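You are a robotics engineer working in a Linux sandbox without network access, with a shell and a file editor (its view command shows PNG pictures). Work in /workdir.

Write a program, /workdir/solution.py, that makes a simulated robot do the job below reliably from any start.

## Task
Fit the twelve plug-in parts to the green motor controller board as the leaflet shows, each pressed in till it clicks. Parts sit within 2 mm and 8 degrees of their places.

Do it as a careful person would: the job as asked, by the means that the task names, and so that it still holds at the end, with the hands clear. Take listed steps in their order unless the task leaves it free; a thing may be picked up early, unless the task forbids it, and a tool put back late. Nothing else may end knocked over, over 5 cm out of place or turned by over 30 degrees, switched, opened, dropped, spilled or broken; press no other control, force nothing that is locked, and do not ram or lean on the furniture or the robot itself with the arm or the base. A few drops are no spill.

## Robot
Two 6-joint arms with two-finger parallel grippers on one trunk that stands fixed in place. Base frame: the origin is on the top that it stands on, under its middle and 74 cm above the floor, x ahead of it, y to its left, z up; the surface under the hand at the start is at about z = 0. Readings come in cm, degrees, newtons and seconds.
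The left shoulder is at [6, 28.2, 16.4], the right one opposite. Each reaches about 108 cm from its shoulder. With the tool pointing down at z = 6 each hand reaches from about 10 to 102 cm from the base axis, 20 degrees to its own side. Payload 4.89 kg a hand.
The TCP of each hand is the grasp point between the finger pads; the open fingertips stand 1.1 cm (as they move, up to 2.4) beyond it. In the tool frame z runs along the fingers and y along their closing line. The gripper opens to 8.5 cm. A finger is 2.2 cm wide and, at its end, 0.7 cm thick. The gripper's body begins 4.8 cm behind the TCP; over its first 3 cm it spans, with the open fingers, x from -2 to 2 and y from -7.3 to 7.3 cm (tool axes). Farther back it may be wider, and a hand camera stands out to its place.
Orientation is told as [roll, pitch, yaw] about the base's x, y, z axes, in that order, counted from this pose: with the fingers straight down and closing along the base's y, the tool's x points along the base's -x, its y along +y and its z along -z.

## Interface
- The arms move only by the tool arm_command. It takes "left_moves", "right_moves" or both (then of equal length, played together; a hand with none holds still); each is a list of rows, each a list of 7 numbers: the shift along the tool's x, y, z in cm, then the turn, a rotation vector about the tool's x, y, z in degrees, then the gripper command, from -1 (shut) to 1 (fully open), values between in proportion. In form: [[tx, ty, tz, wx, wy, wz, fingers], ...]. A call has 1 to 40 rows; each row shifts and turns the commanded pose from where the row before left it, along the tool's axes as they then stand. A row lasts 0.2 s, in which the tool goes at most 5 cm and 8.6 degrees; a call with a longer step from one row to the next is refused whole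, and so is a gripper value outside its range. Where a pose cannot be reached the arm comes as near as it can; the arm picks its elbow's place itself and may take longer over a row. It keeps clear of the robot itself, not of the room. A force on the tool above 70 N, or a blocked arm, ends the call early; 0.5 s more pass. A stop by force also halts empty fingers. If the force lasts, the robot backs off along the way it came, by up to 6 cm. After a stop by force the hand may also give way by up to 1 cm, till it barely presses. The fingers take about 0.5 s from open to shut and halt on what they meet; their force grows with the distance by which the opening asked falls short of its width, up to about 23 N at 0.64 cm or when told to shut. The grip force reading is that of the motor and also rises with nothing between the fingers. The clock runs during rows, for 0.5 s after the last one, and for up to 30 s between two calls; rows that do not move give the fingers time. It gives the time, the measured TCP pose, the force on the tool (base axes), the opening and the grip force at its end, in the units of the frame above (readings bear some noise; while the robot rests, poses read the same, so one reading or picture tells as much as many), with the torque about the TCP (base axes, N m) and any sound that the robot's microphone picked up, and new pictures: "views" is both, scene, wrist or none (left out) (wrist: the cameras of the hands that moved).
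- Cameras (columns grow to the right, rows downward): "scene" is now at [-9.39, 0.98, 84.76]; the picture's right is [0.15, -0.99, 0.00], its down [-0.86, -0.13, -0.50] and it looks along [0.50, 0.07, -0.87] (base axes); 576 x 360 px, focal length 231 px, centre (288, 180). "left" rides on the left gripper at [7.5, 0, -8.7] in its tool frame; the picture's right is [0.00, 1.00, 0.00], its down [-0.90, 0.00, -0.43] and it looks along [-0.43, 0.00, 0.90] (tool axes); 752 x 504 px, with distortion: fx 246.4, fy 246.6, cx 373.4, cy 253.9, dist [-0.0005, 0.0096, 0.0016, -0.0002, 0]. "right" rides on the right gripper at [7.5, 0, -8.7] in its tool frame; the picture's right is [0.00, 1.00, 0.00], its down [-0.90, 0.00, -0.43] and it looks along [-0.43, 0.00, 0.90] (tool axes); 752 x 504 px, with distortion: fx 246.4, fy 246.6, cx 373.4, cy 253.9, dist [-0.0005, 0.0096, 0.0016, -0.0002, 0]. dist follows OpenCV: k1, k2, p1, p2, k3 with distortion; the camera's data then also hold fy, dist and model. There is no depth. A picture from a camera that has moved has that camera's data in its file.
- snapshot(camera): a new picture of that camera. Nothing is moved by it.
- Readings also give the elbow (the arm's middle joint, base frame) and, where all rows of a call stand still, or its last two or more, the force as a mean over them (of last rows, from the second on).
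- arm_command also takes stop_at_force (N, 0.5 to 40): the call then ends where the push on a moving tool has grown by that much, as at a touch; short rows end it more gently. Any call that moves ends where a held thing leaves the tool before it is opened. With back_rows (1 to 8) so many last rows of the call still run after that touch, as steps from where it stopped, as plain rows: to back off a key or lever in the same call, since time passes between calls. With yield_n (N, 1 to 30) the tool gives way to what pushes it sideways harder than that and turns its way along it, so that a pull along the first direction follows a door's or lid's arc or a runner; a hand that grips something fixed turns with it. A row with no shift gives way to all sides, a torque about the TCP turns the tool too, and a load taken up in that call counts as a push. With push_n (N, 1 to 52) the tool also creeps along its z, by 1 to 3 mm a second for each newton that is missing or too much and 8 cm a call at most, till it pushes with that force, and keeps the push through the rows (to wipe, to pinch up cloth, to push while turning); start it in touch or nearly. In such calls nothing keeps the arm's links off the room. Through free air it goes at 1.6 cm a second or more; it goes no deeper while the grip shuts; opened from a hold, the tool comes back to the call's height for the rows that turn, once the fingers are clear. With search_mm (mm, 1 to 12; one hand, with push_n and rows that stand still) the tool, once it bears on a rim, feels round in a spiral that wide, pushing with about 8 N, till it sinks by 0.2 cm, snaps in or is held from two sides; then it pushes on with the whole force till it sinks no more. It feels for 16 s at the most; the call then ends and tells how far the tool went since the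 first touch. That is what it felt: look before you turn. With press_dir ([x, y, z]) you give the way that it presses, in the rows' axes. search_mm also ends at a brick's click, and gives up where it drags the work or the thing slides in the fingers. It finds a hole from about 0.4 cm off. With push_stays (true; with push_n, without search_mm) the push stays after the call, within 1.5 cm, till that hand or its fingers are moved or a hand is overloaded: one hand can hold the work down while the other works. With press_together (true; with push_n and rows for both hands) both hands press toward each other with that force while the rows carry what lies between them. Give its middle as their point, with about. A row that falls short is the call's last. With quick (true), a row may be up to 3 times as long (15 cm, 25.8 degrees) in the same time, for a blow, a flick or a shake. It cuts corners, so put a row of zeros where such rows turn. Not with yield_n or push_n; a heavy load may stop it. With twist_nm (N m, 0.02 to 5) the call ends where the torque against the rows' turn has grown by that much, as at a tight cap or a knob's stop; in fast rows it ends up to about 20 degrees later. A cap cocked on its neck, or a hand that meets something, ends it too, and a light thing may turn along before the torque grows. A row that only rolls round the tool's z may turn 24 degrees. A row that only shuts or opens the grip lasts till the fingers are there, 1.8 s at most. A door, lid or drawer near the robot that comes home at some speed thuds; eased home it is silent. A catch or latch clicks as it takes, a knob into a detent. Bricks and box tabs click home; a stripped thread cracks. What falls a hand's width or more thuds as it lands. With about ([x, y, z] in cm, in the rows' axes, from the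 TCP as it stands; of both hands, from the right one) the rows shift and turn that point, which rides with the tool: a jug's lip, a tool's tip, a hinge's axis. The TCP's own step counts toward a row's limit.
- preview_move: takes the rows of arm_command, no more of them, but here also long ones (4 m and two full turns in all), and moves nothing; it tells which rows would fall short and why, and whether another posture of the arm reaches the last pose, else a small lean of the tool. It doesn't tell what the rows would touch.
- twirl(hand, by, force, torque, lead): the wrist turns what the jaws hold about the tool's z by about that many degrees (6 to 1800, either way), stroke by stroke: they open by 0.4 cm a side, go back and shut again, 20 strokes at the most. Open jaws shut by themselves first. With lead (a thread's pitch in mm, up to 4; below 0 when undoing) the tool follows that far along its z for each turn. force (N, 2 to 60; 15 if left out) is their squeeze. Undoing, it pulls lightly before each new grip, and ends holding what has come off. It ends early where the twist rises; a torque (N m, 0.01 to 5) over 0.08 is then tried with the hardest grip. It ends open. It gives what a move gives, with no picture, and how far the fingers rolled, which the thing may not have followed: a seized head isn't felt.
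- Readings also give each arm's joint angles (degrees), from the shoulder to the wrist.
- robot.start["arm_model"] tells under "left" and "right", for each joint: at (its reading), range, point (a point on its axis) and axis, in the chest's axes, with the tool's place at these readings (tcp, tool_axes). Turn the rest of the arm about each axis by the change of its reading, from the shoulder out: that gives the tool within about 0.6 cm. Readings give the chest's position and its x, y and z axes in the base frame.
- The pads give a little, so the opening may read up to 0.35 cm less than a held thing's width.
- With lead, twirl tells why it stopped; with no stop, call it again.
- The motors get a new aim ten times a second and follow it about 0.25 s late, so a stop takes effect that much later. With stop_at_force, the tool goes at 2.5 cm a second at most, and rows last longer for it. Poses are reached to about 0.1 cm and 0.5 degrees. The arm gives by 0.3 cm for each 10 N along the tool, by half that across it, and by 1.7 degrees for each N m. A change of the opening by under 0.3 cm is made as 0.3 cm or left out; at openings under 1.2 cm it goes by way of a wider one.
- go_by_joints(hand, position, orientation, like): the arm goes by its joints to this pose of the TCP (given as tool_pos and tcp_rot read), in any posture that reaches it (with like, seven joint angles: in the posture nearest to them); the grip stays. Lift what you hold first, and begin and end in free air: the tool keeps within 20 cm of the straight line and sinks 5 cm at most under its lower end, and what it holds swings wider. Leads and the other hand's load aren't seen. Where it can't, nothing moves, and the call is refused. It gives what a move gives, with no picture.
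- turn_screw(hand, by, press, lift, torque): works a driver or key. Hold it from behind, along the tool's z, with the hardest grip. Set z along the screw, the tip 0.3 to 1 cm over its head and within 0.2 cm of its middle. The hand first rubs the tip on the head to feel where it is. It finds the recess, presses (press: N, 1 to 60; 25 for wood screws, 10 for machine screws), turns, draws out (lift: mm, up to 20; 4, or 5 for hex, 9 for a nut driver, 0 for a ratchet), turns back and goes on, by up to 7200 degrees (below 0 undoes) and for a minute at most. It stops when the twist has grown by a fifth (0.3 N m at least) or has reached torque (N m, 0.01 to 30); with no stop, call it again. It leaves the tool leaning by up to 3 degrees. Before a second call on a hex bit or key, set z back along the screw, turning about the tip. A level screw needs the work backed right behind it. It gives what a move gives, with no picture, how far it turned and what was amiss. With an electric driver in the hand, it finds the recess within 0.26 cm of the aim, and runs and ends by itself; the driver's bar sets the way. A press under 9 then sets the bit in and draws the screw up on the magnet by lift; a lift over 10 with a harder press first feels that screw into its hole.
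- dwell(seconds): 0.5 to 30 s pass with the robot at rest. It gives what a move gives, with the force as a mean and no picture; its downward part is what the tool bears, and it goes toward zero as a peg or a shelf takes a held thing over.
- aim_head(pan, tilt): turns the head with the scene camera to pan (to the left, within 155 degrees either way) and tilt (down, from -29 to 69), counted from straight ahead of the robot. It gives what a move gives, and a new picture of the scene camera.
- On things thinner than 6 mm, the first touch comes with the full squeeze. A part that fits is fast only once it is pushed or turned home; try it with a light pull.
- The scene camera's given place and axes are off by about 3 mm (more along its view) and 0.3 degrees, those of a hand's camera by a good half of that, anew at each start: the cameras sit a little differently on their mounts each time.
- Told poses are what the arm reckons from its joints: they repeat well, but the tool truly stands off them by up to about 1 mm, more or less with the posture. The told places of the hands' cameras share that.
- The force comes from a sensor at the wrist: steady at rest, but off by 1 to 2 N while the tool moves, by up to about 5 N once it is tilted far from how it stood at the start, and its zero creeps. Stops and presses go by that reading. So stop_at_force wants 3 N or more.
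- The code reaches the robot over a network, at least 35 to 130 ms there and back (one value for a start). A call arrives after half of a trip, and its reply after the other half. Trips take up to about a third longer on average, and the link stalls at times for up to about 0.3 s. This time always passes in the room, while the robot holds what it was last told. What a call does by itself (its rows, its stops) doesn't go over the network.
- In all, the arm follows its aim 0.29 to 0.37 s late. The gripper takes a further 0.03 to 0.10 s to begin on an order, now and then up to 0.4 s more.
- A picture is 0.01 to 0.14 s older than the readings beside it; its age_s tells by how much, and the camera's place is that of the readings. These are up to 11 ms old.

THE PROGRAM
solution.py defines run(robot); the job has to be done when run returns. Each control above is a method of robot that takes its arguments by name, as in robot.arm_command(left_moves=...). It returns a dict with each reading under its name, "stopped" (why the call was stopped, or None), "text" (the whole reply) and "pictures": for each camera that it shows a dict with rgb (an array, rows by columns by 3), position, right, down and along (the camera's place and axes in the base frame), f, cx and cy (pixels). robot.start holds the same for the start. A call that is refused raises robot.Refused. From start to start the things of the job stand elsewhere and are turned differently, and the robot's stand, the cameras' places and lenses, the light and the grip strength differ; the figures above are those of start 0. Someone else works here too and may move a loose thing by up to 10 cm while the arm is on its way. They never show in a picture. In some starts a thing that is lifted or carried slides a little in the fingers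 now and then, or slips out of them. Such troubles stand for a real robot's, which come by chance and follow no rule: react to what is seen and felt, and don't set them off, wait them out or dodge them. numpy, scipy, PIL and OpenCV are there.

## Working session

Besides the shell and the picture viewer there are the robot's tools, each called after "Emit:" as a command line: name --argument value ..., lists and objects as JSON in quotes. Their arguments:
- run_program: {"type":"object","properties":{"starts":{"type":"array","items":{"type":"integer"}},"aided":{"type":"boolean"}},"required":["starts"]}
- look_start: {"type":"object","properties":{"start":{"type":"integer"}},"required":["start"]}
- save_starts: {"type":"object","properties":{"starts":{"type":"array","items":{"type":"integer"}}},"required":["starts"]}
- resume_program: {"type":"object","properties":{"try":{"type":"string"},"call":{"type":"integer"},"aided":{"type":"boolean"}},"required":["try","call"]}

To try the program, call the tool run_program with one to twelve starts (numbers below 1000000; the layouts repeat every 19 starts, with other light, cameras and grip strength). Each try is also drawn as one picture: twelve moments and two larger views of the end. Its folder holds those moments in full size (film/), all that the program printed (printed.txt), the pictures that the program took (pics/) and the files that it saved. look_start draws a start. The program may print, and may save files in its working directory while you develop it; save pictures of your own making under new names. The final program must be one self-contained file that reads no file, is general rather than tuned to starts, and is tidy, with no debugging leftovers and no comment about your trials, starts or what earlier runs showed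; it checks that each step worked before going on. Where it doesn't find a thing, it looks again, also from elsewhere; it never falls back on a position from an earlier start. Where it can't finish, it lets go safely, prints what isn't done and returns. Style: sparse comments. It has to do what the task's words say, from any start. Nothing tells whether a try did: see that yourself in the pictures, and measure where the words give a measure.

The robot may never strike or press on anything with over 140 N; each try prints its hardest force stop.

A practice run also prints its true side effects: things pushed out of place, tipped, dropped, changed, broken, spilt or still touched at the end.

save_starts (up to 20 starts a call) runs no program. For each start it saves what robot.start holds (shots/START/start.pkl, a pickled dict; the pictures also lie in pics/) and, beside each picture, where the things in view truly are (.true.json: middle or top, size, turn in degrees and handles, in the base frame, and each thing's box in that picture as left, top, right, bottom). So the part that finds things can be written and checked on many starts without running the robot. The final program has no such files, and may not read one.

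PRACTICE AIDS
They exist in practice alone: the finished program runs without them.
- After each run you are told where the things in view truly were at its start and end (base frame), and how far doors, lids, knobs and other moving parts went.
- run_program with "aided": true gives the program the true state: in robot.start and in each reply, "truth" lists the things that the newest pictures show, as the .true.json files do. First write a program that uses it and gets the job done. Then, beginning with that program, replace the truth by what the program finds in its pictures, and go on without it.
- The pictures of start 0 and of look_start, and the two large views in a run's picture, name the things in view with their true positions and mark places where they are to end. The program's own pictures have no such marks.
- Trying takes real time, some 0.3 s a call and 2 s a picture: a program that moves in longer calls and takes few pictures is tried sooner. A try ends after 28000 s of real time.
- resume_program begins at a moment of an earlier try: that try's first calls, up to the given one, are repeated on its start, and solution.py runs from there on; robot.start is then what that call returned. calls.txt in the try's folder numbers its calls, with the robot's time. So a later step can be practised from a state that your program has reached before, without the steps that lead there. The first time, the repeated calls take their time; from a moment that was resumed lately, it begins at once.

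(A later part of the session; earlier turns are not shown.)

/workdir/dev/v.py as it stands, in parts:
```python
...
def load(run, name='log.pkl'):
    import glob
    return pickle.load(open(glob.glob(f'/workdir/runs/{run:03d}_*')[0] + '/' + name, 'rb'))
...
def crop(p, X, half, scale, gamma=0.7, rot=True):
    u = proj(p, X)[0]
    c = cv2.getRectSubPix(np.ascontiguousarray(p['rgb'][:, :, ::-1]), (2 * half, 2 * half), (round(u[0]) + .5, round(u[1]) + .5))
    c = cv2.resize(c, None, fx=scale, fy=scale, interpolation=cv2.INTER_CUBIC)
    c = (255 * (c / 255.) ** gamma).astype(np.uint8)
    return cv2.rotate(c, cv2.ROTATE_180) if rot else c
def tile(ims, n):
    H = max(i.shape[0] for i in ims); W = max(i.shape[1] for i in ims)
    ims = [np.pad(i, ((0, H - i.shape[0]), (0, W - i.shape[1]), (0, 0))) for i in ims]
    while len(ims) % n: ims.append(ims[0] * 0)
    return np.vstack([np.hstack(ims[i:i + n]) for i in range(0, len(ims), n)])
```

View /workdir/start0/pics/000_scene.png

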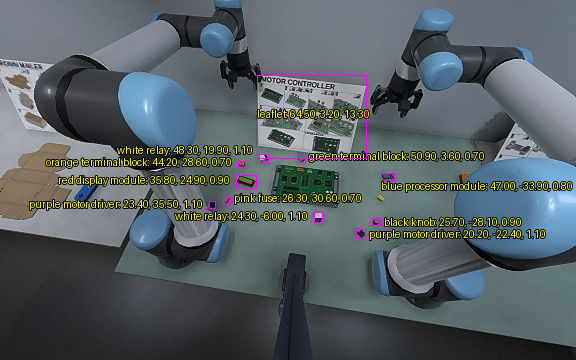

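Emit:
run_program --starts '[0,2,3,5,10,12,14,17]' --aided true

```text
start 0: the program ran to its end; ended at 317 s after 214 calls; force stops 0; side effects: none; picture: runs/010_start0/film.png
truly, at the start (base frame, cm): green terminal block middle [50.9, 3.6, 0.7], turned 44.0 degrees; orange terminal block middle [44.2, 28.6, 0.7], turned -98.0 degrees; pink fuse middle [26.3, 30.6, 0.7], turned -111.0 degrees; yellow fuse middle [36.0, -30.4, 0.7], turned 143.0 degrees; white relay middle [48.3, 19.9, 1.1], turned -148.0 degrees; white relay middle [24.3, -6.0, 1.1], turned 97.0 degrees; purple motor driver middle [20.2, -22.4, 1.1], turned 134.0 degrees; purple motor driver middle [23.4, 35.5, 1.1], turned 108.0 degrees; blue processor module middle [47.0, -33.9, 0.8], turned 17.0 degrees; red display module middle [35.8, 24.9, 0.9], turned 78.0 degrees; black knob middle [25.7, -28.1, 0.9], turned 109.0 degrees; leaflet middle [64.5, 3.2, 13.3], turned -91.0 degrees
truly, at the end (base frame, cm): green terminal block middle [50.9, 3.6, 0.7], turned 44.0 degrees; orange terminal block middle [44.2, 28.6, 0.7], turned -98.0 degrees; grey terminal block middle [20.4, 18.5, 0.7], turned -28.0 degrees; pink fuse middle [26.3, 30.6, 0.7], turned -111.0 degrees; white relay middle [24.3, -6.0, 1.1], turned 97.0 degrees; purple motor driver middle [23.4, 35.5, 1.1], turned 108.0 degrees; red display module middle [35.8, 24.9, 0.9], turned 78.0 degrees
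, 1.1] right [19.41, -21.09, 5.29] [0.1, -6.0, 120.0] -60.0 168.7
purple motor driver [20.2, -22.4, 1.1] right [21.63, -21.9, 7.59] [0.0, 0.1, 19.9] -60.0 174.2
purple motor driver [20.2, -22.4, 1.1] right [20.48, -23.9, 5.26] [-0.1, -6.0, -79.9] -60.0 179.7
white relay [24.3, -6.0, 1.1] right [25.82, -5.96, 5.35] [0.2, -6.0, -0.3] -60.0 186.2
white relay [24.3, -6.0, 1.1] right [23.19, -5.08, 5.34] [0.0, -5.6, 140.1] -60.0 193.3
white relay [24.3, -6.0, 1.1] right [24.03, -7.48, 7.52] [-0.2, -0.1, -99.9] -60.0 203.1
green terminal block [50.9, 3.6, 0.7] right [52.06, 2.59, 4.99] [0.2, -6.0, -40.1] -60.0 207.8
green terminal block [50.9, 3.6, 0.7] right [51.66, 4.91, 7.22] [0.0, -0.2, 60.0] -60.0 213.4
green terminal block [50.9, 3.6, 0.7] right [49.38, 3.62, 4.94] [-0.1, -6.2, -180.0] -60.0 219.7
grey terminal block [20.4, 18.5, 0.7] right [18.87, 18.49, 4.88] [0.0, -6.0, 180.0] -110.1 228.3
grey terminal block [20.4, 18.5, 0.7] right [20.66, 19.95, 4.8] [-0.2, -6.0, 80.2] -110.1 233.8
grey terminal block [20.4, 18.5, 0.7] right [21.82, 17.98, 4.85] [0.1, -6.0, -20.0] -110.1 239.3
white relay [48.3, 19.9, 1.1] right [49.74, 19.83, 5.34] [-0.1, -5.9, -0.1] -110.1 244.3
white relay [48.3, 19.9, 1.1] right [48.07, 21.44, 7.53] [-0.1, 0.1, 99.8] -110.1 250.0
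white relay [48.3, 19.9, 1.1] right [46.85, 19.39, 7.55] [-0.2, 0.0, -160.0] -110.1 255.5
red display module [35.8, 24.9, 0.9] right [34.43, 24.39, 7.36] [-0.2, 0.0, -160.0] -110.1 259.0
red display module [35.8, 24.9, 0.9] right [35.54, 26.32, 5.11] [0.0, -5.7, 100.0] -110.1 264.7
red display module [35.8, 24.9, 0.9] right [37.27, 24.91, 7.35] [0.1, -0.1, 0.1] -110.1 270.4
orange terminal block [44.2, 28.6, 0.7] right [45.69, 28.59, 4.89] [0.0, -6.1, 0.0] -110.1 274.0
orange terminal block [44.2, 28.6, 0.7] right [43.97, 30.09, 4.9] [0.2, -5.8, 100.1] -110.1 279.5
orange terminal block [44.2, 28.6, 0.7] right [42.78, 28.07, 7.21] [-0.1, 0.1, -160.2] -110.1 285.0
pink fuse [26.3, 30.6, 0.7] right [24.88, 30.04, 4.91] [0.2, -6.0, -160.0] -149.8 291.8
pink fuse [26.3, 30.6, 0.7] right [26.07, 32.1, 4.89] [-0.2, -6.0, 100.0] -149.8 297.3
pink fuse [26.3, 30.6, 0.7] right [27.76, 30.56, 4.88] [-0.2, -5.8, 0.0] -149.8 302.9
purple motor driver [23.4, 35.5, 1.1] right [24.91, 35.48, 5.28] [0.1, -5.8, 0.0] -149.8 305.8
purple motor driver [23.4, 35.5, 1.1] right [23.18, 36.93, 5.29] [-0.3, -5.9, 99.9] -149.8 311.3
purple motor driver [23.4, 35.5, 1.1] right [22.02, 35.01, 5.32] [-0.2, -5.9, -159.8] -149.8 316.8

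start 2: the program ran to its end; ended at 310 s after 229 calls; force stops 0; side effects: none; picture: runs/010_start2/film.png
truly, at the start (base frame, cm): green terminal block middle [51.1, 14.7, 0.7], turned 58.0 degrees; orange terminal block middle [35.2, 24.8, 0.7], turned 122.0 degrees; grey terminal block middle [21.5, 7.6, 0.7], turned 68.0 degrees; pink fuse middle [44.8, 37.3, 0.7], turned 91.0 degrees; yellow fuse middle [24.2, 12.3, 0.7], turned -108.0 degrees; white relay middle [39.1, 39.5, 1.1], turned -19.0 degrees; white relay middle [50.3, -8.6, 1.1], turned -101.0 degrees; purple motor driver middle [28.4, -18.6, 1.1], turned 84.0 degrees; purple motor driver middle [40.0, 26.5, 1.1], turned -39.0 degrees; blue processor module middle [41.1, -19.5, 0.8], turned -14.0 degrees; red display module middle [55.3, 38.4, 0.9], turned -124.0 degrees; black knob middle [40.3, -26.9, 0.9], turned 175.0 degrees; leaflet middle [64.7, 4.6, 13.3], turned -91.0 degrees
truly, at the end (base frame, cm): green terminal block middle [51.1, 14.7, 0.7], turned 58.0 degrees; orange terminal block middle [35.2, 24.8, 0.7], turned 122.0 degrees; grey terminal block middle [21.5, 7.6, 0.7], turned 68.0 degrees; pink fuse middle [44.8, 37.3, 0.7], turned 91.0 degrees; yellow fuse middle [24.2, 12.3, 0.7], turned -108.0 degrees; white relay middle [39.1, 39.5, 1.1], turned -19.0 degrees; white relay middle [50.3, -8.6, 1.1], turned -101.0 degrees; purple motor driver middle [28.4, -18.6, 1.1], turned 84.0 degrees; purple motor driver middle [40.0, 26.5, 1.1], turned -39.0 degrees; blue processor module middle [41.1, -19.5, 0.8], turned -14.0 degrees; red display module middle [55.3, 38.4, 0.9], turned -124.0 degrees; black knob middle [38.3, -33.3, 0.9],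 turned 167.0 degrees; teal lithium cell middle [28.8, -60.8, 1.3], turned -90.0 degrees; teal lithium cell middle [28.8, -65.2, 1.3], turned -90.0 degrees; cream cell rest middle [28.8, -63.0, 0.5], turned -90.0 degrees; orange grip cover middle [47.8, -62.0, 1.0], turned -93.0 degrees
.0, -59.8] -59.8 158.4
white relay [50.3, -8.6, 1.1] right [51.74, -9.1, 5.35] [0.1, -6.1, -20.2] -59.8 163.0
white relay [50.3, -8.6, 1.1] right [50.54, -7.17, 7.54] [0.2, 0.0, 80.1] -59.8 168.6
white relay [50.3, -8.6, 1.1] right [48.84, -8.54, 7.56] [0.2, -0.1, -180.0] -59.8 174.0
grey terminal block [21.5, 7.6, 0.7] right [19.96, 7.6, 4.93] [-0.3, -5.8, 179.8] -59.8 179.2
grey terminal block [21.5, 7.6, 0.7] right [21.78, 9.1, 4.91] [0.0, -6.0, 80.0] -59.8 184.5
grey terminal block [21.5, 7.6, 0.7] right [22.9, 7.05, 4.85] [0.1, -5.8, -19.8] -59.8 189.9
yellow fuse [24.2, 12.3, 0.7] right [25.69, 12.34, 4.88] [-0.1, -6.2, 0.0] -59.8 192.9
yellow fuse [24.2, 12.3, 0.7] right [23.1, 13.23, 4.95] [0.0, -5.9, 139.9] -59.8 199.9
yellow fuse [24.2, 12.3, 0.7] right [23.05, 11.31, 4.86] [-0.3, -6.1, -140.1] -59.8 204.7
green terminal block [51.1, 14.7, 0.7] right [49.58, 14.77, 4.98] [0.2, -6.0, -179.9] -59.8 209.3
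green terminal block [51.1, 14.7, 0.7] right [52.24, 15.64, 4.86] [0.0, -6.1, 40.1] -59.8 216.4
green terminal block [51.1, 14.7, 0.7] right [51.81, 13.44, 7.18] [0.0, 0.0, -59.9] -59.8 221.8
orange terminal block [35.2, 24.8, 0.7] right [36.35, 23.81, 7.2] [0.1, 0.2, -40.0] -110.0 228.9
orange terminal block [35.2, 24.8, 0.7] right [35.92, 26.06, 7.14] [0.0, 0.2, 60.0] -110.0 234.3
orange terminal block [35.2, 24.8, 0.7] right [33.87, 25.35, 7.19] [0.1, 0.2, 160.1] -110.0 239.6
purple motor driver [40.0, 26.5, 1.1] right [39.74, 27.95, 5.35] [-0.2, -6.1, 99.9] -110.0 244.0
purple motor driver [40.0, 26.5, 1.1] right [41.51, 26.53, 7.54] [0.0, 0.1, 0.1] -110.0 249.6
purple motor driver [40.0, 26.5, 1.1] right [39.7, 25.0, 7.59] [0.0, 0.2, -100.2] -110.0 255.0
pink fuse [44.8, 37.3, 0.7] right [45.51, 36.02, 4.85] [-0.1, -6.1, -59.8] -110.0 258.8
pink fuse [44.8, 37.3, 0.7] right [45.98, 38.23, 4.86] [-0.1, -5.8, 40.1] -110.0 264.2
pink fuse [44.8, 37.3, 0.7] right [43.67, 38.33, 4.9] [-0.2, -6.0, 139.9] -110.0 269.6
red display module [55.3, 38.4, 0.9] right [55.32, 38.41, 7.9] [0.0, -25.0, 120.1] -110.0 273.0
red display module [55.3, 38.4, 0.9] left [56.8, 39.03, 5.19] [0.3, -6.2, 20.0] -59.8 290.3
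red display module [55.3, 38.4, 0.9] left [55.61, 36.89, 5.16] [0.2, -6.0, -79.9] -59.8 295.7
white relay [39.1, 39.5, 1.1] left [39.88, 38.25, 5.31] [0.0, -6.3, -60.1] -59.8 299.3
white relay [39.1, 39.5, 1.1] left [40.25, 40.47, 5.34] [0.0, -5.9, 39.9] -59.8 304.6
white relay [39.1, 39.5, 1.1] left [37.96, 40.5, 5.29] [-0.1, -6.1, 140.1] -59.8 310.0

start 3: the program ran to its end; ended at 322 s after 217 calls; force stops 0; side effects: none; picture: runs/010_start3/film.png
truly, at the start (base frame, cm): green terminal block middle [38.4, -15.7, 0.7], turned 20.0 degrees; orange terminal block middle [50.1, 11.3, 0.7], turned 25.0 degrees; grey terminal block middle [37.2, 50.4, 0.7], turned -136.0 degrees; pink fuse middle [32.8, 26.5, 0.7], turned -86.0 degrees; yellow fuse middle [50.4, -7.7, 0.7], turned -89.0 degrees; white relay middle [18.5, 13.6, 1.1], turned -43.0 degrees; white relay middle [27.2, -23.8, 1.1], turned 68.0 degrees; purple motor driver middle [48.5, -12.3, 1.1], turned 58.0 degrees; purple motor driver middle [19.6, 34.3, 1.1], turned -74.0 degrees; blue processor module middle [40.7, -27.9, 0.8], turned -32.0 degrees; red display module middle [18.3, -3.3, 0.9], turned -65.0 degrees; black knob middle [41.6, -8.8, 0.9], turned -149.0 degrees; leaflet middle [63.9, 10.0, 13.3], turned -90.0 degrees; orange grip cover middle [47.8, -57.0, 1.0], turned -93.0 degrees
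truly, at the end (base frame, cm): green terminal block middle [38.4, -15.7, 0.7], turned 20.0 degrees; orange terminal block middle [50.1, 11.3, 0.7], turned 25.0 degrees; grey terminal block middle [37.2, 50.4, 0.7], turned -136.0 degrees; pink fuse middle [32.8, 26.5, 0.7], turned -86.0 degrees; white relay middle [15.5, 7.1, 1.1], turned -51.0 degrees; white relay middle [27.2, -23.8, 1.1], turned 68.0 degrees; purple motor driver middle [48.5, -12.3, 1.1], turned 58.0 degrees; purple motor driver middle [19.6, 34.3, 1.1], turned -74.0 degrees; blue processor module middle [40.7, -27.9, 0.8], turned -32.0 degrees; red display module middle [18.3, -3.3, 0.9], turned -65.0 degrees; black knob middle [41.6, -8.8, 0.9], turned -149.0 degrees; teal lithium cell middle [28.8, -60.2, 1.3], turned -90.0 degrees; teal lithium cell middle [28.8, -55.8, 1.3], turned -90.0 degrees; cream cell rest middle [28.8, -58.0, 0.5], turned -90.0 degrees; white key board middle [36.8, -69.5, 1.3], turned -93.0 degrees; orange grip cover middle [47.8, -57.0, 1.0], turned -93.0 degrees
157.5
purple motor driver [48.5, -12.3, 1.1] right [48.76, -13.79, 5.34] [-0.1, -6.1, -80.2] -60.3 160.6
purple motor driver [48.5, -12.3, 1.1] right [49.88, -11.76, 7.55] [0.0, -0.1, 19.9] -60.3 166.0
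purple motor driver [48.5, -12.3, 1.1] right [47.78, -10.98, 5.36] [0.2, -5.8, 119.9] -60.3 171.3
black knob [41.6, -8.8, 0.9] right [40.84, -7.53, 7.37] [-0.1, -0.2, 120.1] -60.3 174.2
black knob [41.6, -8.8, 0.9] right [43.02, -8.29, 7.35] [0.0, 0.0, 20.3] -60.3 179.6
black knob [41.6, -8.8, 0.9] right [41.85, -10.26, 7.38] [0.1, -0.1, -80.1] -60.3 184.9
yellow fuse [50.4, -7.7, 0.7] right [51.48, -8.64, 4.91] [0.3, -6.0, -40.0] -60.3 188.4
yellow fuse [50.4, -7.7, 0.7] right [51.21, -6.37, 7.19] [-0.1, 0.3, 59.8] -60.3 193.8
yellow fuse [50.4, -7.7, 0.7] right [49.02, -7.23, 4.93] [-0.3, -6.0, 160.0] -60.3 199.3
red display module [18.3, -3.3, 0.9] right [16.86, -2.86, 5.19] [0.3, -6.0, 159.9] -60.3 204.2
red display module [18.3, -3.3, 0.9] right [19.12, -2.02, 5.15] [0.2, -6.1, 60.3] -60.3 209.6
red display module [18.3, -3.3, 0.9] right [19.39, -4.22, 5.09] [0.0, -5.9, -39.9] -60.3 214.9
orange terminal block [50.1, 11.3, 0.7] right [51.52, 10.71, 4.9] [0.0, -6.2, -20.2] -60.3 220.1
orange terminal block [50.1, 11.3, 0.7] right [50.45, 12.73, 7.22] [0.2, 0.0, 80.0] -60.3 225.7
orange terminal block [50.1, 11.3, 0.7] right [48.62, 11.36, 7.21] [0.2, -0.1, -180.0] -60.3 231.0
white relay [18.5, 13.6, 1.1] right [17.02, 13.58, 5.26] [-0.4, -6.0, -179.7] -60.3 235.7
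white relay [18.5, 13.6, 1.1] right [18.78, 15.06, 5.29] [-0.3, -5.9, 79.8] -60.3 241.0
white relay [18.5, 13.6, 1.1] right [19.93, 13.12, 5.28] [-0.1, -5.8, -19.9] -60.3 246.4
pink fuse [32.8, 26.5, 0.7] right [34.27, 26.45, 7.2] [-0.1, -0.1, 0.0] -110.1 253.5
pink fuse [32.8, 26.5, 0.7] right [32.57, 27.93, 7.13] [0.0, 0.1, 99.8] -110.1 258.8
pink fuse [32.8, 26.5, 0.7] right [31.45, 26.04, 7.19] [0.0, -0.1, -160.1] -110.1 264.1
purple motor driver [19.6, 34.3, 1.1] right [18.03, 34.26, 5.24] [-0.1, -5.8, 179.9] -150.1 270.4
purple motor driver [19.6, 34.3, 1.1] right [21.03, 34.8, 5.33] [0.0, -6.2, 20.2] -150.1 280.0
purple motor driver [19.6, 34.3, 1.1] right [19.88, 32.85, 7.64] [-0.2, -0.1, -79.8] -150.1 291.9
grey terminal block [37.2, 50.4, 0.7] left [38.44, 51.48, 4.99] [0.0, -6.3, 40.0] -59.9 308.3
grey terminal block [37.2, 50.4, 0.7] left [38.05, 49.11, 4.95] [0.1, -6.0, -60.0] -59.9 313.6
grey terminal block [37.2, 50.4, 0.7] left [36.0, 51.39, 4.87] [0.0, -6.1, 139.8] -59.8 321.9

start 5: the program ran to its end; ended at 303 s after 209 calls; force stops 0; side effects: none; picture: runs/010_start5/film.png
truly, at the start (base frame, cm): green terminal block middle [22.4, -18.6, 0.7], turned 141.0 degrees; orange terminal block middle [56.3, 27.0, 0.7], turned 28.0 degrees; pink fuse middle [51.0, 9.2, 0.7], turned 85.0 degrees; yellow fuse middle [50.4, -16.9, 0.7], turned -67.0 degrees; white relay middle [26.3, -7.1, 1.1], turned -61.0 degrees; white relay middle [50.7, -12.1, 1.1], turned -25.0 degrees; purple motor driver middle [38.5, -42.0, 1.1], turned -58.0 degrees; purple motor driver middle [41.0, 12.4, 1.1], turned 14.0 degrees; blue processor module middle [37.9, -27.0, 0.8], turned -133.0 degrees; red display module middle [17.0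, -0.5, 0.9], turned 112.0 degrees; black knob middle [50.3, -30.9, 0.9], turned 37.0 degrees; leaflet middle [64.6, -8.4, 13.3], turned -89.0 degrees
truly, at the end (base frame, cm): green terminal block middle [22.4, -18.6, 0.7], turned 141.0 degrees; orange terminal block middle [56.3, 27.0, 0.7], turned 28.0 degrees; grey terminal block middle [26.0, 0.9, 0.7], turned -6.0 degrees; yellow fuse middle [50.4, -16.9, 0.7], turned -67.0 degrees; white relay middle [26.3, -7.1, 1.1], turned -61.0 degrees; white relay middle [50.7, -12.1, 1.1], turned -25.0 degrees; purple motor driver middle [38.5, -42.0, 1.1], turned -58.0 degrees; purple motor driver middle [41.0, 12.4, 1.1], turned 14.0 degrees; blue processor module middle [37.9, -27.0, 0.8], turned -133.0 degrees; red display module middle [17.0, -0.5, 0.9], turned 112.0 degrees; black knob middle [50.3, -30.9, 0.9], turned 37.0 degrees; leaflet middle [64.6, -8.4, 13.3], turned -89.0 degrees
0.2] -59.9 161.5
green terminal block [22.4, -18.6, 0.7] right [21.62, -17.3, 4.94] [0.0, -5.8, 120.0] -59.9 165.5
green terminal block [22.4, -18.6, 0.7] right [23.83, -18.05, 4.84] [0.3, -5.8, 19.9] -59.9 171.0
green terminal block [22.4, -18.6, 0.7] right [22.7, -20.07, 4.89] [0.1, -5.9, -79.9] -59.9 176.6
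yellow fuse [50.4, -16.9, 0.7] right [51.85, -17.48, 4.91] [0.0, -5.8, -20.1] -59.9 181.7
yellow fuse [50.4, -16.9, 0.7] right [50.62, -15.49, 7.21] [-0.1, 0.2, 79.8] -59.9 187.5
yellow fuse [50.4, -16.9, 0.7] right [48.9, -16.9, 7.15] [-0.2, 0.1, 179.9] -59.9 193.1
white relay [50.7, -12.1, 1.1] right [49.16, -12.08, 7.65] [0.1, 0.0, 179.9] -59.9 196.0
white relay [50.7, -12.1, 1.1] right [52.15, -11.61, 5.28] [-0.1, -6.3, 20.3] -59.9 203.3
white relay [50.7, -12.1, 1.1] right [50.96, -13.59, 7.6] [-0.1, 0.2, -79.7] -59.9 208.9
white relay [26.3, -7.1, 1.1] right [27.46, -8.02, 7.62] [-0.2, -0.1, -40.3] -59.9 213.2
white relay [26.3, -7.1, 1.1] right [27.02, -5.78, 7.56] [0.0, 0.1, 60.0] -59.9 218.5
white relay [26.3, -7.1, 1.1] right [24.9, -6.58, 5.4] [0.0, -5.9, 160.2] -59.9 224.3
red display module [17.0, -0.5, 0.9] right [15.68, 0.04, 5.09] [0.0, -5.9, 160.2] -59.9 227.6
red display module [17.0, -0.5, 0.9] right [17.74, 0.77, 5.1] [0.1, -6.0, 60.0] -59.9 233.2
red display module [17.0, -0.5, 0.9] right [18.14, -1.44, 5.08] [0.2, -5.8, -40.1] -59.9 238.7
grey terminal block [26.0, 0.9, 0.7] right [27.19, -0.06, 7.2] [-0.2, -0.1, -40.0] -59.9 242.2
grey terminal block [26.0, 0.9, 0.7] right [26.77, 2.18, 7.17] [0.1, 0.1, 59.8] -59.9 247.6
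grey terminal block [26.0, 0.9, 0.7] right [24.6, 1.42, 4.98] [-0.2, -5.9, 159.9] -59.9 253.3
pink fuse [51.0, 9.2, 0.7] right [49.46, 9.23, 4.86] [0.2, -6.0, 179.9] -59.9 258.1
pink fuse [51.0, 9.2, 0.7] right [52.37, 9.68, 4.88] [0.3, -5.9, 20.2] -59.9 265.6
pink fuse [51.0, 9.2, 0.7] right [51.28, 7.76, 7.12] [0.0, -0.3, -80.1] -59.9 271.4
purple motor driver [41.0, 12.4, 1.1] right [41.76, 11.09, 7.63] [0.3, -0.1, -60.0] -59.9 274.7
purple motor driver [41.0, 12.4, 1.1] right [41.27, 13.9, 5.35] [0.0, -6.0, 80.1] -59.9 281.5
purple motor driver [41.0, 12.4, 1.1] right [39.48, 12.4, 7.54] [0.0, -0.3, 179.9] -59.9 287.2
orange terminal block [56.3, 27.0, 0.7] right [55.13, 27.95, 4.98] [-0.2, -6.0, 140.1] -59.9 291.4
orange terminal block [56.3, 27.0, 0.7] right [57.48, 27.98, 4.88] [0.2, -5.9, 40.1] -59.9 296.9
orange terminal block [56.3, 27.0, 0.7] right [57.07, 25.72, 4.91] [-0.1, -6.0, -59.9] -59.9 302.4

start 10: the program ran to its end; ended at 322 s after 212 calls; force stops 0; side effects: none; picture: runs/010_start10/film.png
truly, at the start (base frame, cm): green terminal block middle [39.2, -28.5, 0.7], turned -130.0 degrees; orange terminal block middle [31.8, 22.2, 0.7], turned -143.0 degrees; grey terminal block middle [13.4, 24.8, 0.7], turned 136.0 degrees; yellow fuse middle [16.0, -16.9, 0.7], turned -32.0 degrees; white relay middle [33.4, -14.0, 1.1], turned 44.0 degrees; white relay middle [2.0, -10.8, 1.1], turned 7.0 degrees; purple motor driver middle [33.0, -0.4, 1.1], turned -117.0 degrees; purple motor driver middle [42.6, 35.2, 1.1], turned -28.0 degrees; blue processor module middle [10.0, -18.7, 0.8], turned -114.0 degrees; red display module middle [19.9, 30.4, 0.9], turned 85.0 degrees; black knob middle [30.1, -23.9, 0.9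], turned 20.0 degrees; leaflet middle [49.5, 2.6, 13.3], turned -91.0 degrees; orange grip cover middle [32.8, -62.0, 1.0], turned -93.0 degrees; green main board middle [32.8, -73.0, 0.4], turned -86.0 degrees
truly, at the end (base frame, cm): green terminal block middle [39.2, -28.5, 0.7], turned -130.0 degrees; orange terminal block middle [31.8, 22.2, 0.7], turned -143.0 degrees; grey terminal block middle [13.4, 24.8, 0.7], turned 136.0 degrees; pink fuse middle [22.2, 23.1, 0.7], turned -56.0 degrees; yellow fuse middle [16.0, -16.9, 0.7], turned -32.0 degrees; white relay middle [33.4, -14.0, 1.1], turned 44.0 degrees; white relay middle [2.0, -10.8, 1.1], turned 7.0 degrees; purple motor driver middle [33.0, -0.4, 1.1], turned -117.0 degrees; purple motor driver middle [42.6, 35.2, 1.1], turned -28.0 degrees; blue processor module middle [10.0, -18.7, 0.8], turned -114.0 degrees; red display module middle [19.9, 30.4, 0.9], turned 85.0 degrees; leaflet middle [49.6, 2.4, 13.3], turned -90.0 degrees
e [16.0, -16.9, 0.7] right [17.42, -17.44, 7.19] [0.0, -0.1, -19.9] -59.5 163.1
yellow fuse [16.0, -16.9, 0.7] right [15.16, -18.25, 4.94] [0.0, -6.0, -120.3] -59.5 168.9
yellow fuse [16.0, -16.9, 0.7] right [16.22, -15.4, 7.26] [0.0, 0.0, 80.1] -59.5 177.6
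white relay [33.4, -14.0, 1.1] right [34.91, -14.0, 5.26] [-0.1, -6.0, 0.0] -59.5 182.4
white relay [33.4, -14.0, 1.1] right [33.13, -12.53, 7.56] [0.0, -0.1, 100.0] -59.5 188.2
white relay [33.4, -14.0, 1.1] right [33.17, -15.47, 7.61] [0.1, 0.2, -99.8] -59.5 196.5
white relay [2.0, -10.8, 1.1] right [3.51, -10.81, 5.31] [0.0, -6.0, -0.2] -59.5 203.7
white relay [2.0, -10.8, 1.1] right [1.69, -9.34, 5.31] [0.2, -5.9, 100.2] -59.5 209.3
white relay [2.0, -10.8, 1.1] right [0.63, -11.29, 5.27] [0.1, -6.1, -160.3] -59.5 214.9
purple motor driver [33.0, -0.4, 1.1] right [31.79, 0.6, 7.66] [0.1, 0.1, 140.2] -59.5 220.2
purple motor driver [33.0, -0.4, 1.1] right [34.53, -0.38, 5.37] [0.2, -6.1, -0.1] -59.5 227.2
purple motor driver [33.0, -0.4, 1.1] right [32.76, -1.83, 7.54] [0.3, 0.0, -100.0] -59.5 233.1
orange terminal block [31.8, 22.2, 0.7] right [33.17, 22.75, 4.98] [0.0, -5.9, 20.0] -59.5 238.9
orange terminal block [31.8, 22.2, 0.7] right [31.09, 23.49, 7.23] [-0.1, -0.3, 120.1] -109.6 247.9
orange terminal block [31.8, 22.2, 0.7] right [30.66, 21.24, 7.22] [-0.2, -0.2, -140.2] -109.6 253.5
pink fuse [22.2, 23.1, 0.7] right [21.03, 22.11, 7.16] [0.1, 0.2, -139.8] -109.6 256.9
pink fuse [22.2, 23.1, 0.7] right [21.95, 24.56, 4.92] [0.3, -6.1, 100.0] -109.6 263.4
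pink fuse [22.2, 23.1, 0.7] right [23.7, 23.13, 7.19] [-0.1, -0.2, 0.0] -109.6 269.2
grey terminal block [13.4, 24.8, 0.7] right [14.16, 26.13, 4.92] [0.0, -5.8, 60.1] -109.6 273.6
grey terminal block [13.4, 24.8, 0.7] right [12.08, 25.36, 4.86] [-0.1, -5.8, 159.7] -109.6 279.2
grey terminal block [13.4, 24.8, 0.7] right [14.57, 23.83, 4.95] [0.0, -5.9, -39.8] -109.6 288.1
red display module [19.9, 30.4, 0.9] right [21.29, 29.87, 5.05] [-0.1, -6.0, -20.1] -149.3 294.8
red display module [19.9, 30.4, 0.9] right [20.17, 31.9, 5.07] [-0.2, -6.0, 80.0] -149.3 300.4
red display module [19.9, 30.4, 0.9] right [18.39, 30.42, 5.08] [-0.1, -6.0, -180.0] -149.3 306.0
purple motor driver [42.6, 35.2, 1.1] right [41.46, 36.16, 5.29] [0.1, -6.1, 140.1] -149.3 310.2
purple motor driver [42.6, 35.2, 1.1] right [43.68, 36.17, 5.26] [0.2, -5.9, 40.1] -149.3 315.8
purple motor driver [42.6, 35.2, 1.1] right [43.36, 33.93, 5.28] [0.1, -6.0, -59.9] -149.3 321.4

start 12: the program ran to its end; ended at 354 s after 217 calls; force stops 0; side effects: none; picture: runs/010_start12/film.png
truly, at the start (base frame, cm): green terminal block middle [27.9, -33.8, 0.7], turned -7.0 degrees; orange terminal block middle [22.7, 20.5, 0.7], turned 52.0 degrees; grey terminal block middle [27.1, 15.4, 0.7], turned 30.0 degrees; pink fuse middle [35.3, 13.6, 0.7], turned -139.0 degrees; yellow fuse middle [10.4, -22.3, 0.7], turned -78.0 degrees; white relay middle [6.9, 26.3, 1.1], turned 161.0 degrees; white relay middle [12.6, -13.0, 1.1], turned 124.0 degrees; purple motor driver middle [24.4, -29.3, 1.1], turned -97.0 degrees; purple motor driver middle [12.9, 17.9, 1.1], turned 136.0 degrees; blue processor module middle [13.3, -6.2, 0.8], turned -47.0 degrees; red display module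 middle [42.4, 33.9, 0.9], turned -17.0 degrees; black knob middle [17.2, 0.8, 0.9], turned -46.0 degrees; leaflet middle [52.8, -7.4, 13.3], turned -92.0 degrees
truly, at the end (base frame, cm): green terminal block middle [27.9, -33.8, 0.7], turned -7.0 degrees; orange terminal block middle [22.7, 20.5, 0.7], turned 52.0 degrees; grey terminal block middle [27.1, 15.4, 0.7], turned 30.0 degrees; pink fuse middle [35.3, 13.6, 0.7], turned -139.0 degrees; white relay middle [6.9, 26.3, 1.1], turned 161.0 degrees; white relay middle [12.6, -13.0, 1.1], turned 124.0 degrees; purple motor driver middle [12.9, 17.9, 1.1], turned 136.0 degrees; blue processor module middle [13.3, -6.2, 0.8], turned -47.0 degrees; red display module middle [42.4, 33.9, 0.9], turned -17.0 degrees; black knob middle [17.2, 0.8, 0.9], turned -46.0 degrees; leaflet middle [52.8, -7.4, 13.3], turned -92.0 degrees; blue game pad middle [16.8, 82.5, 0.8], turned -95.0 degrees
 100.1] -59.9 171.5
white relay [12.6, -13.0, 1.1] right [11.43, -11.99, 5.25] [0.1, -5.9, 139.9] -59.9 175.1
white relay [12.6, -13.0, 1.1] right [14.08, -12.99, 5.36] [0.1, -6.0, 0.1] -59.9 182.3
white relay [12.6, -13.0, 1.1] right [12.38, -14.48, 7.55] [-0.2, -0.1, -99.8] -59.9 187.9
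blue processor module [13.3, -6.2, 0.8] right [14.82, -6.25, 5.0] [-0.2, -6.2, -0.2] -59.9 193.3
blue processor module [13.3, -6.2, 0.8] right [12.17, -5.18, 4.99] [0.3, -6.1, 139.7] -59.9 200.5
blue processor module [13.3, -6.2, 0.8] right [12.14, -7.14, 4.96] [-0.2, -5.9, -139.8] -59.9 205.4
black knob [17.2, 0.8, 0.9] right [16.06, -0.11, 7.42] [-0.2, 0.2, -139.9] -59.9 208.8
black knob [17.2, 0.8, 0.9] right [16.43, 2.04, 7.42] [-0.1, 0.4, 120.0] -59.9 214.4
black knob [17.2, 0.8, 0.9] right [18.6, 1.36, 7.37] [-0.1, -0.1, 20.1] -59.9 219.8
pink fuse [35.3, 13.6, 0.7] right [36.49, 14.55, 4.97] [0.2, -6.1, 39.8] -59.9 224.2
pink fuse [35.3, 13.6, 0.7] right [34.15, 14.55, 7.2] [0.3, -0.1, 140.0] -59.9 229.8
pink fuse [35.3, 13.6, 0.7] left [34.53, 12.3, 5.06] [0.1, -5.8, -120.1] -60.1 251.9
grey terminal block [27.1, 15.4, 0.7] left [26.41, 14.08, 7.2] [0.1, -0.2, -120.0] -60.1 255.3
grey terminal block [27.1, 15.4, 0.7] left [28.57, 14.89, 7.23] [0.0, 0.0, -20.0] -60.1 260.7
grey terminal block [27.1, 15.4, 0.7] left [27.31, 16.87, 4.92] [0.3, -6.1, 79.7] -60.1 266.5
purple motor driver [12.9, 17.9, 1.1] left [13.63, 19.15, 5.27] [0.1, -6.0, 60.0] -60.1 270.1
purple motor driver [12.9, 17.9, 1.1] left [14.05, 16.97, 7.63] [0.2, -0.1, -39.9] -60.1 275.6
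purple motor driver [12.9, 17.9, 1.1] left [11.78, 16.96, 5.32] [0.0, -6.1, -140.0] -60.1 281.2
orange terminal block [22.7, 20.5, 0.7] left [22.42, 19.01, 4.94] [0.3, -6.2, -100.0] -60.1 285.4
orange terminal block [22.7, 20.5, 0.7] left [24.17, 20.47, 4.88] [0.0, -5.9, 0.0] -60.1 291.0
orange terminal block [22.7, 20.5, 0.7] left [22.46, 21.98, 4.93] [0.1, -6.2, 100.0] -60.1 296.5
white relay [6.9, 26.3, 1.1] left [6.94, 26.33, 8.05] [-0.1, -25.0, 80.0] -60.1 300.4
white relay [6.9, 26.3, 1.1] right [8.37, 25.72, 5.22] [0.2, -6.1, -19.8] -110.1 318.1
white relay [6.9, 26.3, 1.1] right [5.77, 25.34, 5.27] [0.0, -6.0, -140.2] -110.1 327.8
red display module [42.4, 33.9, 0.9] right [40.98, 34.44, 5.1] [0.0, -6.0, 159.8] -110.0 342.4
red display module [42.4, 33.9, 0.9] right [43.18, 35.22, 5.12] [0.0, -5.9, 60.1] -110.0 348.0
red display module [42.4, 33.9, 0.9] right [43.56, 32.95, 5.12] [0.1, -6.2, -39.8] -110.0 353.6

start 14: the program ran to its end; ended at 290 s after 228 calls; force stops 0; side effects: none; picture: runs/010_start14/film.png
truly, at the start (base frame, cm): green terminal block middle [20.3, -10.7, 0.7], turned -127.0 degrees; orange terminal block middle [17.7, 8.4, 0.7], turned 16.0 degrees; grey terminal block middle [47.9, 10.1, 0.7], turned 94.0 degrees; pink fuse middle [46.4, 30.0, 0.7], turned 155.0 degrees; yellow fuse middle [48.0, -28.9, 0.7], turned 79.0 degrees; white relay middle [19.9, 33.4, 1.1], turned -58.0 degrees; white relay middle [30.0, -32.9, 1.1], turned 109.0 degrees; purple motor driver middle [50.3, 15.5, 1.1], turned -168.0 degrees; purple motor driver middle [47.5, 21.0, 1.1], turned 83.0 degrees; blue processor module middle [20.6, 2.7, 0.8], turned -16.0 degrees; red display module middle [17.0, 23.8,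 0.9], turned 30.0 degrees; black knob middle [46.1, -21.8, 0.9], turned -163.0 degrees; leaflet middle [63.8, -4.2, 13.3], turned -89.0 degrees; orange grip cover middle [47.8, -67.0, 1.0], turned -93.0 degrees
truly, at the end (base frame, cm): green terminal block middle [20.3, -10.7, 0.7], turned -127.0 degrees; orange terminal block middle [17.7, 8.4, 0.7], turned 16.0 degrees; grey terminal block middle [47.9, 10.1, 0.7], turned 94.0 degrees; pink fuse middle [46.4, 30.0, 0.7], turned 155.0 degrees; yellow fuse middle [46.6, -34.1, 0.7], turned 79.0 degrees; white relay middle [19.9, 33.4, 1.1], turned -58.0 degrees; white relay middle [30.0, -32.9, 1.1], turned 109.0 degrees; purple motor driver middle [47.5, 21.0, 1.1], turned 83.0 degrees; blue processor module middle [20.6, 2.7, 0.8], turned -16.0 degrees; red display module middle [17.0, 23.8, 0.9], turned 30.0 degrees; black knob middle [46.1, -21.8, 0.9], turned -163.0 degrees
[21.07, -12.01, 4.97] [-0.1, -5.9, -60.1] -60.3 155.2
green terminal block [20.3, -10.7, 0.7] right [21.41, -9.74, 4.92] [-0.1, -5.9, 40.1] -60.3 160.5
green terminal block [20.3, -10.7, 0.7] right [19.2, -9.77, 4.83] [-0.3, -6.2, 140.2] -60.3 165.8
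blue processor module [20.6, 2.7, 0.8] right [19.47, 3.68, 5.02] [-0.2, -6.0, 140.1] -60.3 169.1
blue processor module [20.6, 2.7, 0.8] right [21.8, 3.71, 4.99] [-0.2, -6.0, 40.0] -60.3 174.3
blue processor module [20.6, 2.7, 0.8] right [21.35, 1.38, 5.03] [0.1, -6.0, -60.3] -60.3 179.7
orange terminal block [17.7, 8.4, 0.7] right [18.4, 7.12, 4.92] [-0.3, -5.9, -59.8] -60.3 182.6
orange terminal block [17.7, 8.4, 0.7] right [18.86, 9.36, 4.91] [-0.3, -6.0, 40.0] -60.3 187.8
orange terminal block [17.7, 8.4, 0.7] right [16.55, 9.41, 4.9] [-0.1, -6.1, 140.0] -60.3 193.2
grey terminal block [47.9, 10.1, 0.7] right [47.68, 11.54, 7.12] [0.3, -0.1, 100.0] -60.3 197.9
grey terminal block [47.9, 10.1, 0.7] right [49.35, 10.06, 4.9] [-0.1, -6.3, 0.1] -60.3 203.4
grey terminal block [47.9, 10.1, 0.7] right [47.7, 8.65, 7.18] [-0.1, -0.2, -99.9] -60.3 208.9
purple motor driver [50.3, 15.5, 1.1] right [51.44, 14.49, 5.33] [0.1, -5.8, -40.2] -60.3 213.2
purple motor driver [50.3, 15.5, 1.1] right [50.57, 17.0, 5.26] [0.0, -6.0, 79.9] -60.3 219.1
purple motor driver [50.3, 15.5, 1.1] right [48.76, 15.47, 5.28] [0.1, -5.8, -179.8] -60.3 224.8
purple motor driver [47.5, 21.0, 1.1] right [45.98, 21.0, 5.34] [0.1, -5.8, -179.8] -60.3 228.1
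purple motor driver [47.5, 21.0, 1.1] right [47.78, 22.48, 5.29] [0.2, -5.9, 79.8] -60.3 233.4
purple motor driver [47.5, 21.0, 1.1] right [48.92, 20.52, 5.28] [0.0, -5.8, -20.1] -60.3 238.7
red display module [17.0, 23.8, 0.9] right [18.43, 24.32, 5.1] [0.0, -6.2, 19.8] -110.4 246.3
red display module [17.0, 23.8, 0.9] right [16.31, 25.1, 5.11] [0.1, -6.1, 120.1] -110.4 251.6
red display module [17.0, 23.8, 0.9] right [15.87, 22.83, 5.1] [0.0, -5.9, -140.3] -110.4 256.9
pink fuse [46.4, 30.0, 0.7] right [44.94, 30.53, 4.83] [-0.2, -6.1, 160.3] -110.4 261.4
pink fuse [46.4, 30.0, 0.7] right [47.15, 31.26, 4.88] [-0.1, -5.9, 60.0] -110.4 266.7
pink fuse [46.4, 30.0, 0.7] right [47.54, 29.05, 4.94] [-0.2, -6.1, -40.2] -110.4 272.0
white relay [19.9, 33.4, 1.1] right [21.3, 33.88, 5.23] [0.0, -6.0, 20.1] -150.2 278.8
white relay [19.9, 33.4, 1.1] right [19.18, 34.66, 5.3] [-0.1, -5.8, 119.7] -150.2 284.1
white relay [19.9, 33.4, 1.1] right [19.92, 33.45, 8.11] [0.1, -25.1, -139.8] -150.2 289.6

start 17: the program ran to its end; ended at 318 s after 216 calls; force stops 0; side effects: none; picture: runs/010_start17/film.png
truly, at the start (base frame, cm): green terminal block middle [22.9, 9.0, 0.7], turned 15.0 degrees; orange terminal block middle [49.3, 33.4, 0.7], turned -46.0 degrees; grey terminal block middle [48.4, 26.1, 0.7], turned -101.0 degrees; pink fuse middle [36.0, 26.8, 0.7], turned -116.0 degrees; yellow fuse middle [44.8, -15.2, 0.7], turned -75.0 degrees; white relay middle [14.6, 10.8, 1.1], turned 131.0 degrees; white relay middle [30.8, -15.7, 1.1], turned 154.0 degrees; purple motor driver middle [22.2, 18.5, 1.1], turned -103.0 degrees; purple motor driver middle [43.2, 27.4, 1.1], turned 74.0 degrees; blue processor module middle [49.1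, -22.1, 0.8], turned 172.0 degrees; red display module middle [19.2, 25.4, 0.9], turned 175.0 degrees; black knob middle [40.2, -8.5, 0.9], turned -64.0 degrees; leaflet middle [64.2, 7.6, 13.3], turned -89.0 degrees
truly, at the end (base frame, cm): green terminal block middle [22.9, 9.0, 0.7], turned 15.0 degrees; orange terminal block middle [49.3, 33.4, 0.7], turned -46.0 degrees; grey terminal block middle [48.4, 26.1, 0.7], turned -101.0 degrees; pink fuse middle [36.0, 26.8, 0.7], turned -116.0 degrees; yellow fuse middle [44.8, -15.2, 0.7], turned -75.0 degrees; white relay middle [14.6, 10.8, 1.1], turned 131.0 degrees; white relay middle [30.8, -15.7, 1.1], turned 154.0 degrees; purple motor driver middle [22.2, 18.5, 1.1], turned -103.0 degrees; purple motor driver middle [43.2, 27.4, 1.1], turned 74.0 degrees; blue processor module middle [49.1, -22.1, 0.8], turned 172.0 degrees; red display module middle [19.2, 25.4, 0.9], turned 175.0 degrees; black knob middle [40.2, -8.5, 0.9], turned -64.0 degrees; leaflet middle [64.2, 7.6, 13.3], turned -89.0 degrees; teal lithium cell middle [28.8, -60.2, 1.3], turned -90.0 degrees; teal lithium cell middle [28.8, -55.8, 1.3], turned -90.0 degrees; cream cell rest middle [28.8, -58.0, 0.5], turned -90.0 degrees
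lack knob [40.2, -8.5, 0.9] right [39.45, -9.78, 7.41] [0.0, 0.1, -120.2] -59.8 165.9
black knob [40.2, -8.5, 0.9] right [41.59, -8.99, 7.39] [-0.1, 0.0, -20.4] -59.8 171.3
black knob [40.2, -8.5, 0.9] right [40.47, -7.01, 7.43] [0.2, 0.0, 80.1] -59.8 176.6
green terminal block [22.9, 9.0, 0.7] right [22.09, 10.28, 4.91] [-0.4, -6.0, 120.2] -59.8 181.1
green terminal block [22.9, 9.0, 0.7] right [24.28, 9.45, 4.93] [0.3, -5.8, 19.9] -59.8 187.1
green terminal block [22.9, 9.0, 0.7] right [23.18, 7.56, 7.23] [0.0, 0.1, -79.7] -59.8 192.6
white relay [14.6, 10.8, 1.1] right [15.42, 9.54, 5.31] [0.1, -6.1, -60.1] -59.8 195.7
white relay [14.6, 10.8, 1.1] right [15.74, 11.76, 5.29] [-0.3, -5.8, 39.7] -59.8 201.2
white relay [14.6, 10.8, 1.1] right [13.41, 11.79, 5.27] [0.0, -6.0, 140.1] -59.8 206.7
purple motor driver [22.2, 18.5, 1.1] right [21.44, 19.78, 5.25] [0.2, -6.1, 119.9] -109.5 213.3
purple motor driver [22.2, 18.5, 1.1] right [23.64, 19.04, 5.26] [0.1, -6.2, 20.1] -109.5 218.8
purple motor driver [22.2, 18.5, 1.1] right [22.4, 17.02, 5.34] [0.1, -5.9, -79.9] -109.5 224.2
red display module [19.2, 25.4, 0.9] right [19.96, 24.09, 5.09] [0.0, -6.1, -60.3] -149.6 230.2
red display module [19.2, 25.4, 0.9] right [20.41, 26.42, 5.08] [0.1, -6.1, 40.0] -149.6 235.7
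red display module [19.2, 25.4, 0.9] right [18.05, 26.35, 5.09] [0.2, -6.0, 140.1] -149.6 241.2
grey terminal block [48.4, 26.1, 0.7] right [49.14, 27.37, 4.9] [0.2, -6.1, 60.2] -149.7 246.2
grey terminal block [48.4, 26.1, 0.7] right [49.54, 25.2, 7.25] [-0.1, 0.1, -40.0] -149.7 251.7
grey terminal block [48.4, 26.1, 0.7] left [47.27, 25.18, 4.93] [-0.3, -6.1, -139.9] -60.7 275.0
pink fuse [36.0, 26.8, 0.7] left [35.22, 25.5, 7.19] [0.1, 0.1, -120.3] -60.7 278.6
pink fuse [36.0, 26.8, 0.7] left [37.38, 26.34, 7.16] [0.0, -0.2, -20.1] -60.7 284.2
pink fuse [36.0, 26.8, 0.7] left [36.29, 28.27, 7.16] [-0.1, 0.3, 80.3] -60.7 289.5
purple motor driver [43.2, 27.4, 1.1] left [43.46, 28.88, 7.57] [0.0, -0.2, 80.3] -60.7 292.5
purple motor driver [43.2, 27.4, 1.1] left [44.58, 26.94, 7.57] [-0.2, 0.2, -20.0] -60.7 297.8
purple motor driver [43.2, 27.4, 1.1] left [42.45, 26.12, 7.55] [-0.1, 0.2, -120.0] -60.7 303.3
orange terminal block [49.3, 33.4, 0.7] left [49.05, 31.95, 4.92] [-0.2, -6.1, -100.2] -60.7 306.7
orange terminal block [49.3, 33.4, 0.7] left [50.85, 33.36, 4.91] [0.1, -6.1, -0.2] -60.7 312.2
orange terminal block [49.3, 33.4, 0.7] left [49.04, 34.86, 4.84] [0.1, -5.9, 100.1] -60.7 317.6
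```

```bash
cd /workdir/dev; du -sh ../runs/*; cat > ds.py <<'E'
from dv import *
import glob
RUNS=[f'010_start{s}' for s in (0,2,3,5,10,12,14,17)]+['009_start1','009_start8']
def log(r): return pickle.load(open(f'/workdir/runs/{r}/log.pkl','rb'))
def closeups(L):
    out=[]
    for tag,hand,pic,tool,op,truth in L:
        if isinstance(tag,dict):
            now=[t for t in truth if t['name']==tag['name']]
            if not now: continue
            t=min(now,key=lambda t:np.linalg.norm(np.subtract(t['centre'],tag['centre'])))
            out.append((t,hand,pic,tool,op))
    return out
E
cat > t.py <<'E'
from ds import *
ims=[]
names=['green term','orange term','grey term','pink','yellow','white relay','purple','blue proc','red disp','black knob']
for r in RUNS:
    C=closeups(log(r))
    for n in names:
        c=[x for x in C if x[0]['name'].startswith(n)]
        if not c: ims.append(np.zeros((150,150,3),np.uint8)); continue
        h=75 if 'disp' in n else 50 if n[0] in 'wb' and 'knob' not in n else 37
        ims.append(cv2.resize(crop(c[0][2],c[0][0]['centre'],h,2,1.0),(150,150),interpolation=cv2.INTER_AREA))
cv2.imwrite('../pics/a.png',tile(ims,10))
print(C[0][0])
E
python t.py
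```

```text
24M	../runs/002_start0
91M	../runs/003_start0
38M	../runs/004_start0
24M	../runs/005_start0
4.9M	../runs/006_start0
6.0M	../runs/007_start0
45M	../runs/008_start0
80M	../runs/009_start1
80M	../runs/009_start8
82M	../runs/010_start0
82M	../runs/010_start10
84M	../runs/010_start12
84M	../runs/010_start14
79M	../runs/010_start17
84M	../runs/010_start2
87M	../runs/010_start3
84M	../runs/010_start5
{'name': 'blue processor module', 'centre': [28.6, -40.3, 0.8], 'size': [2.7, 5.0, 1.6], 'yaw': -38.0, 'tilt': 0, 'foot_top_z': [0.0, 1.6]}
```

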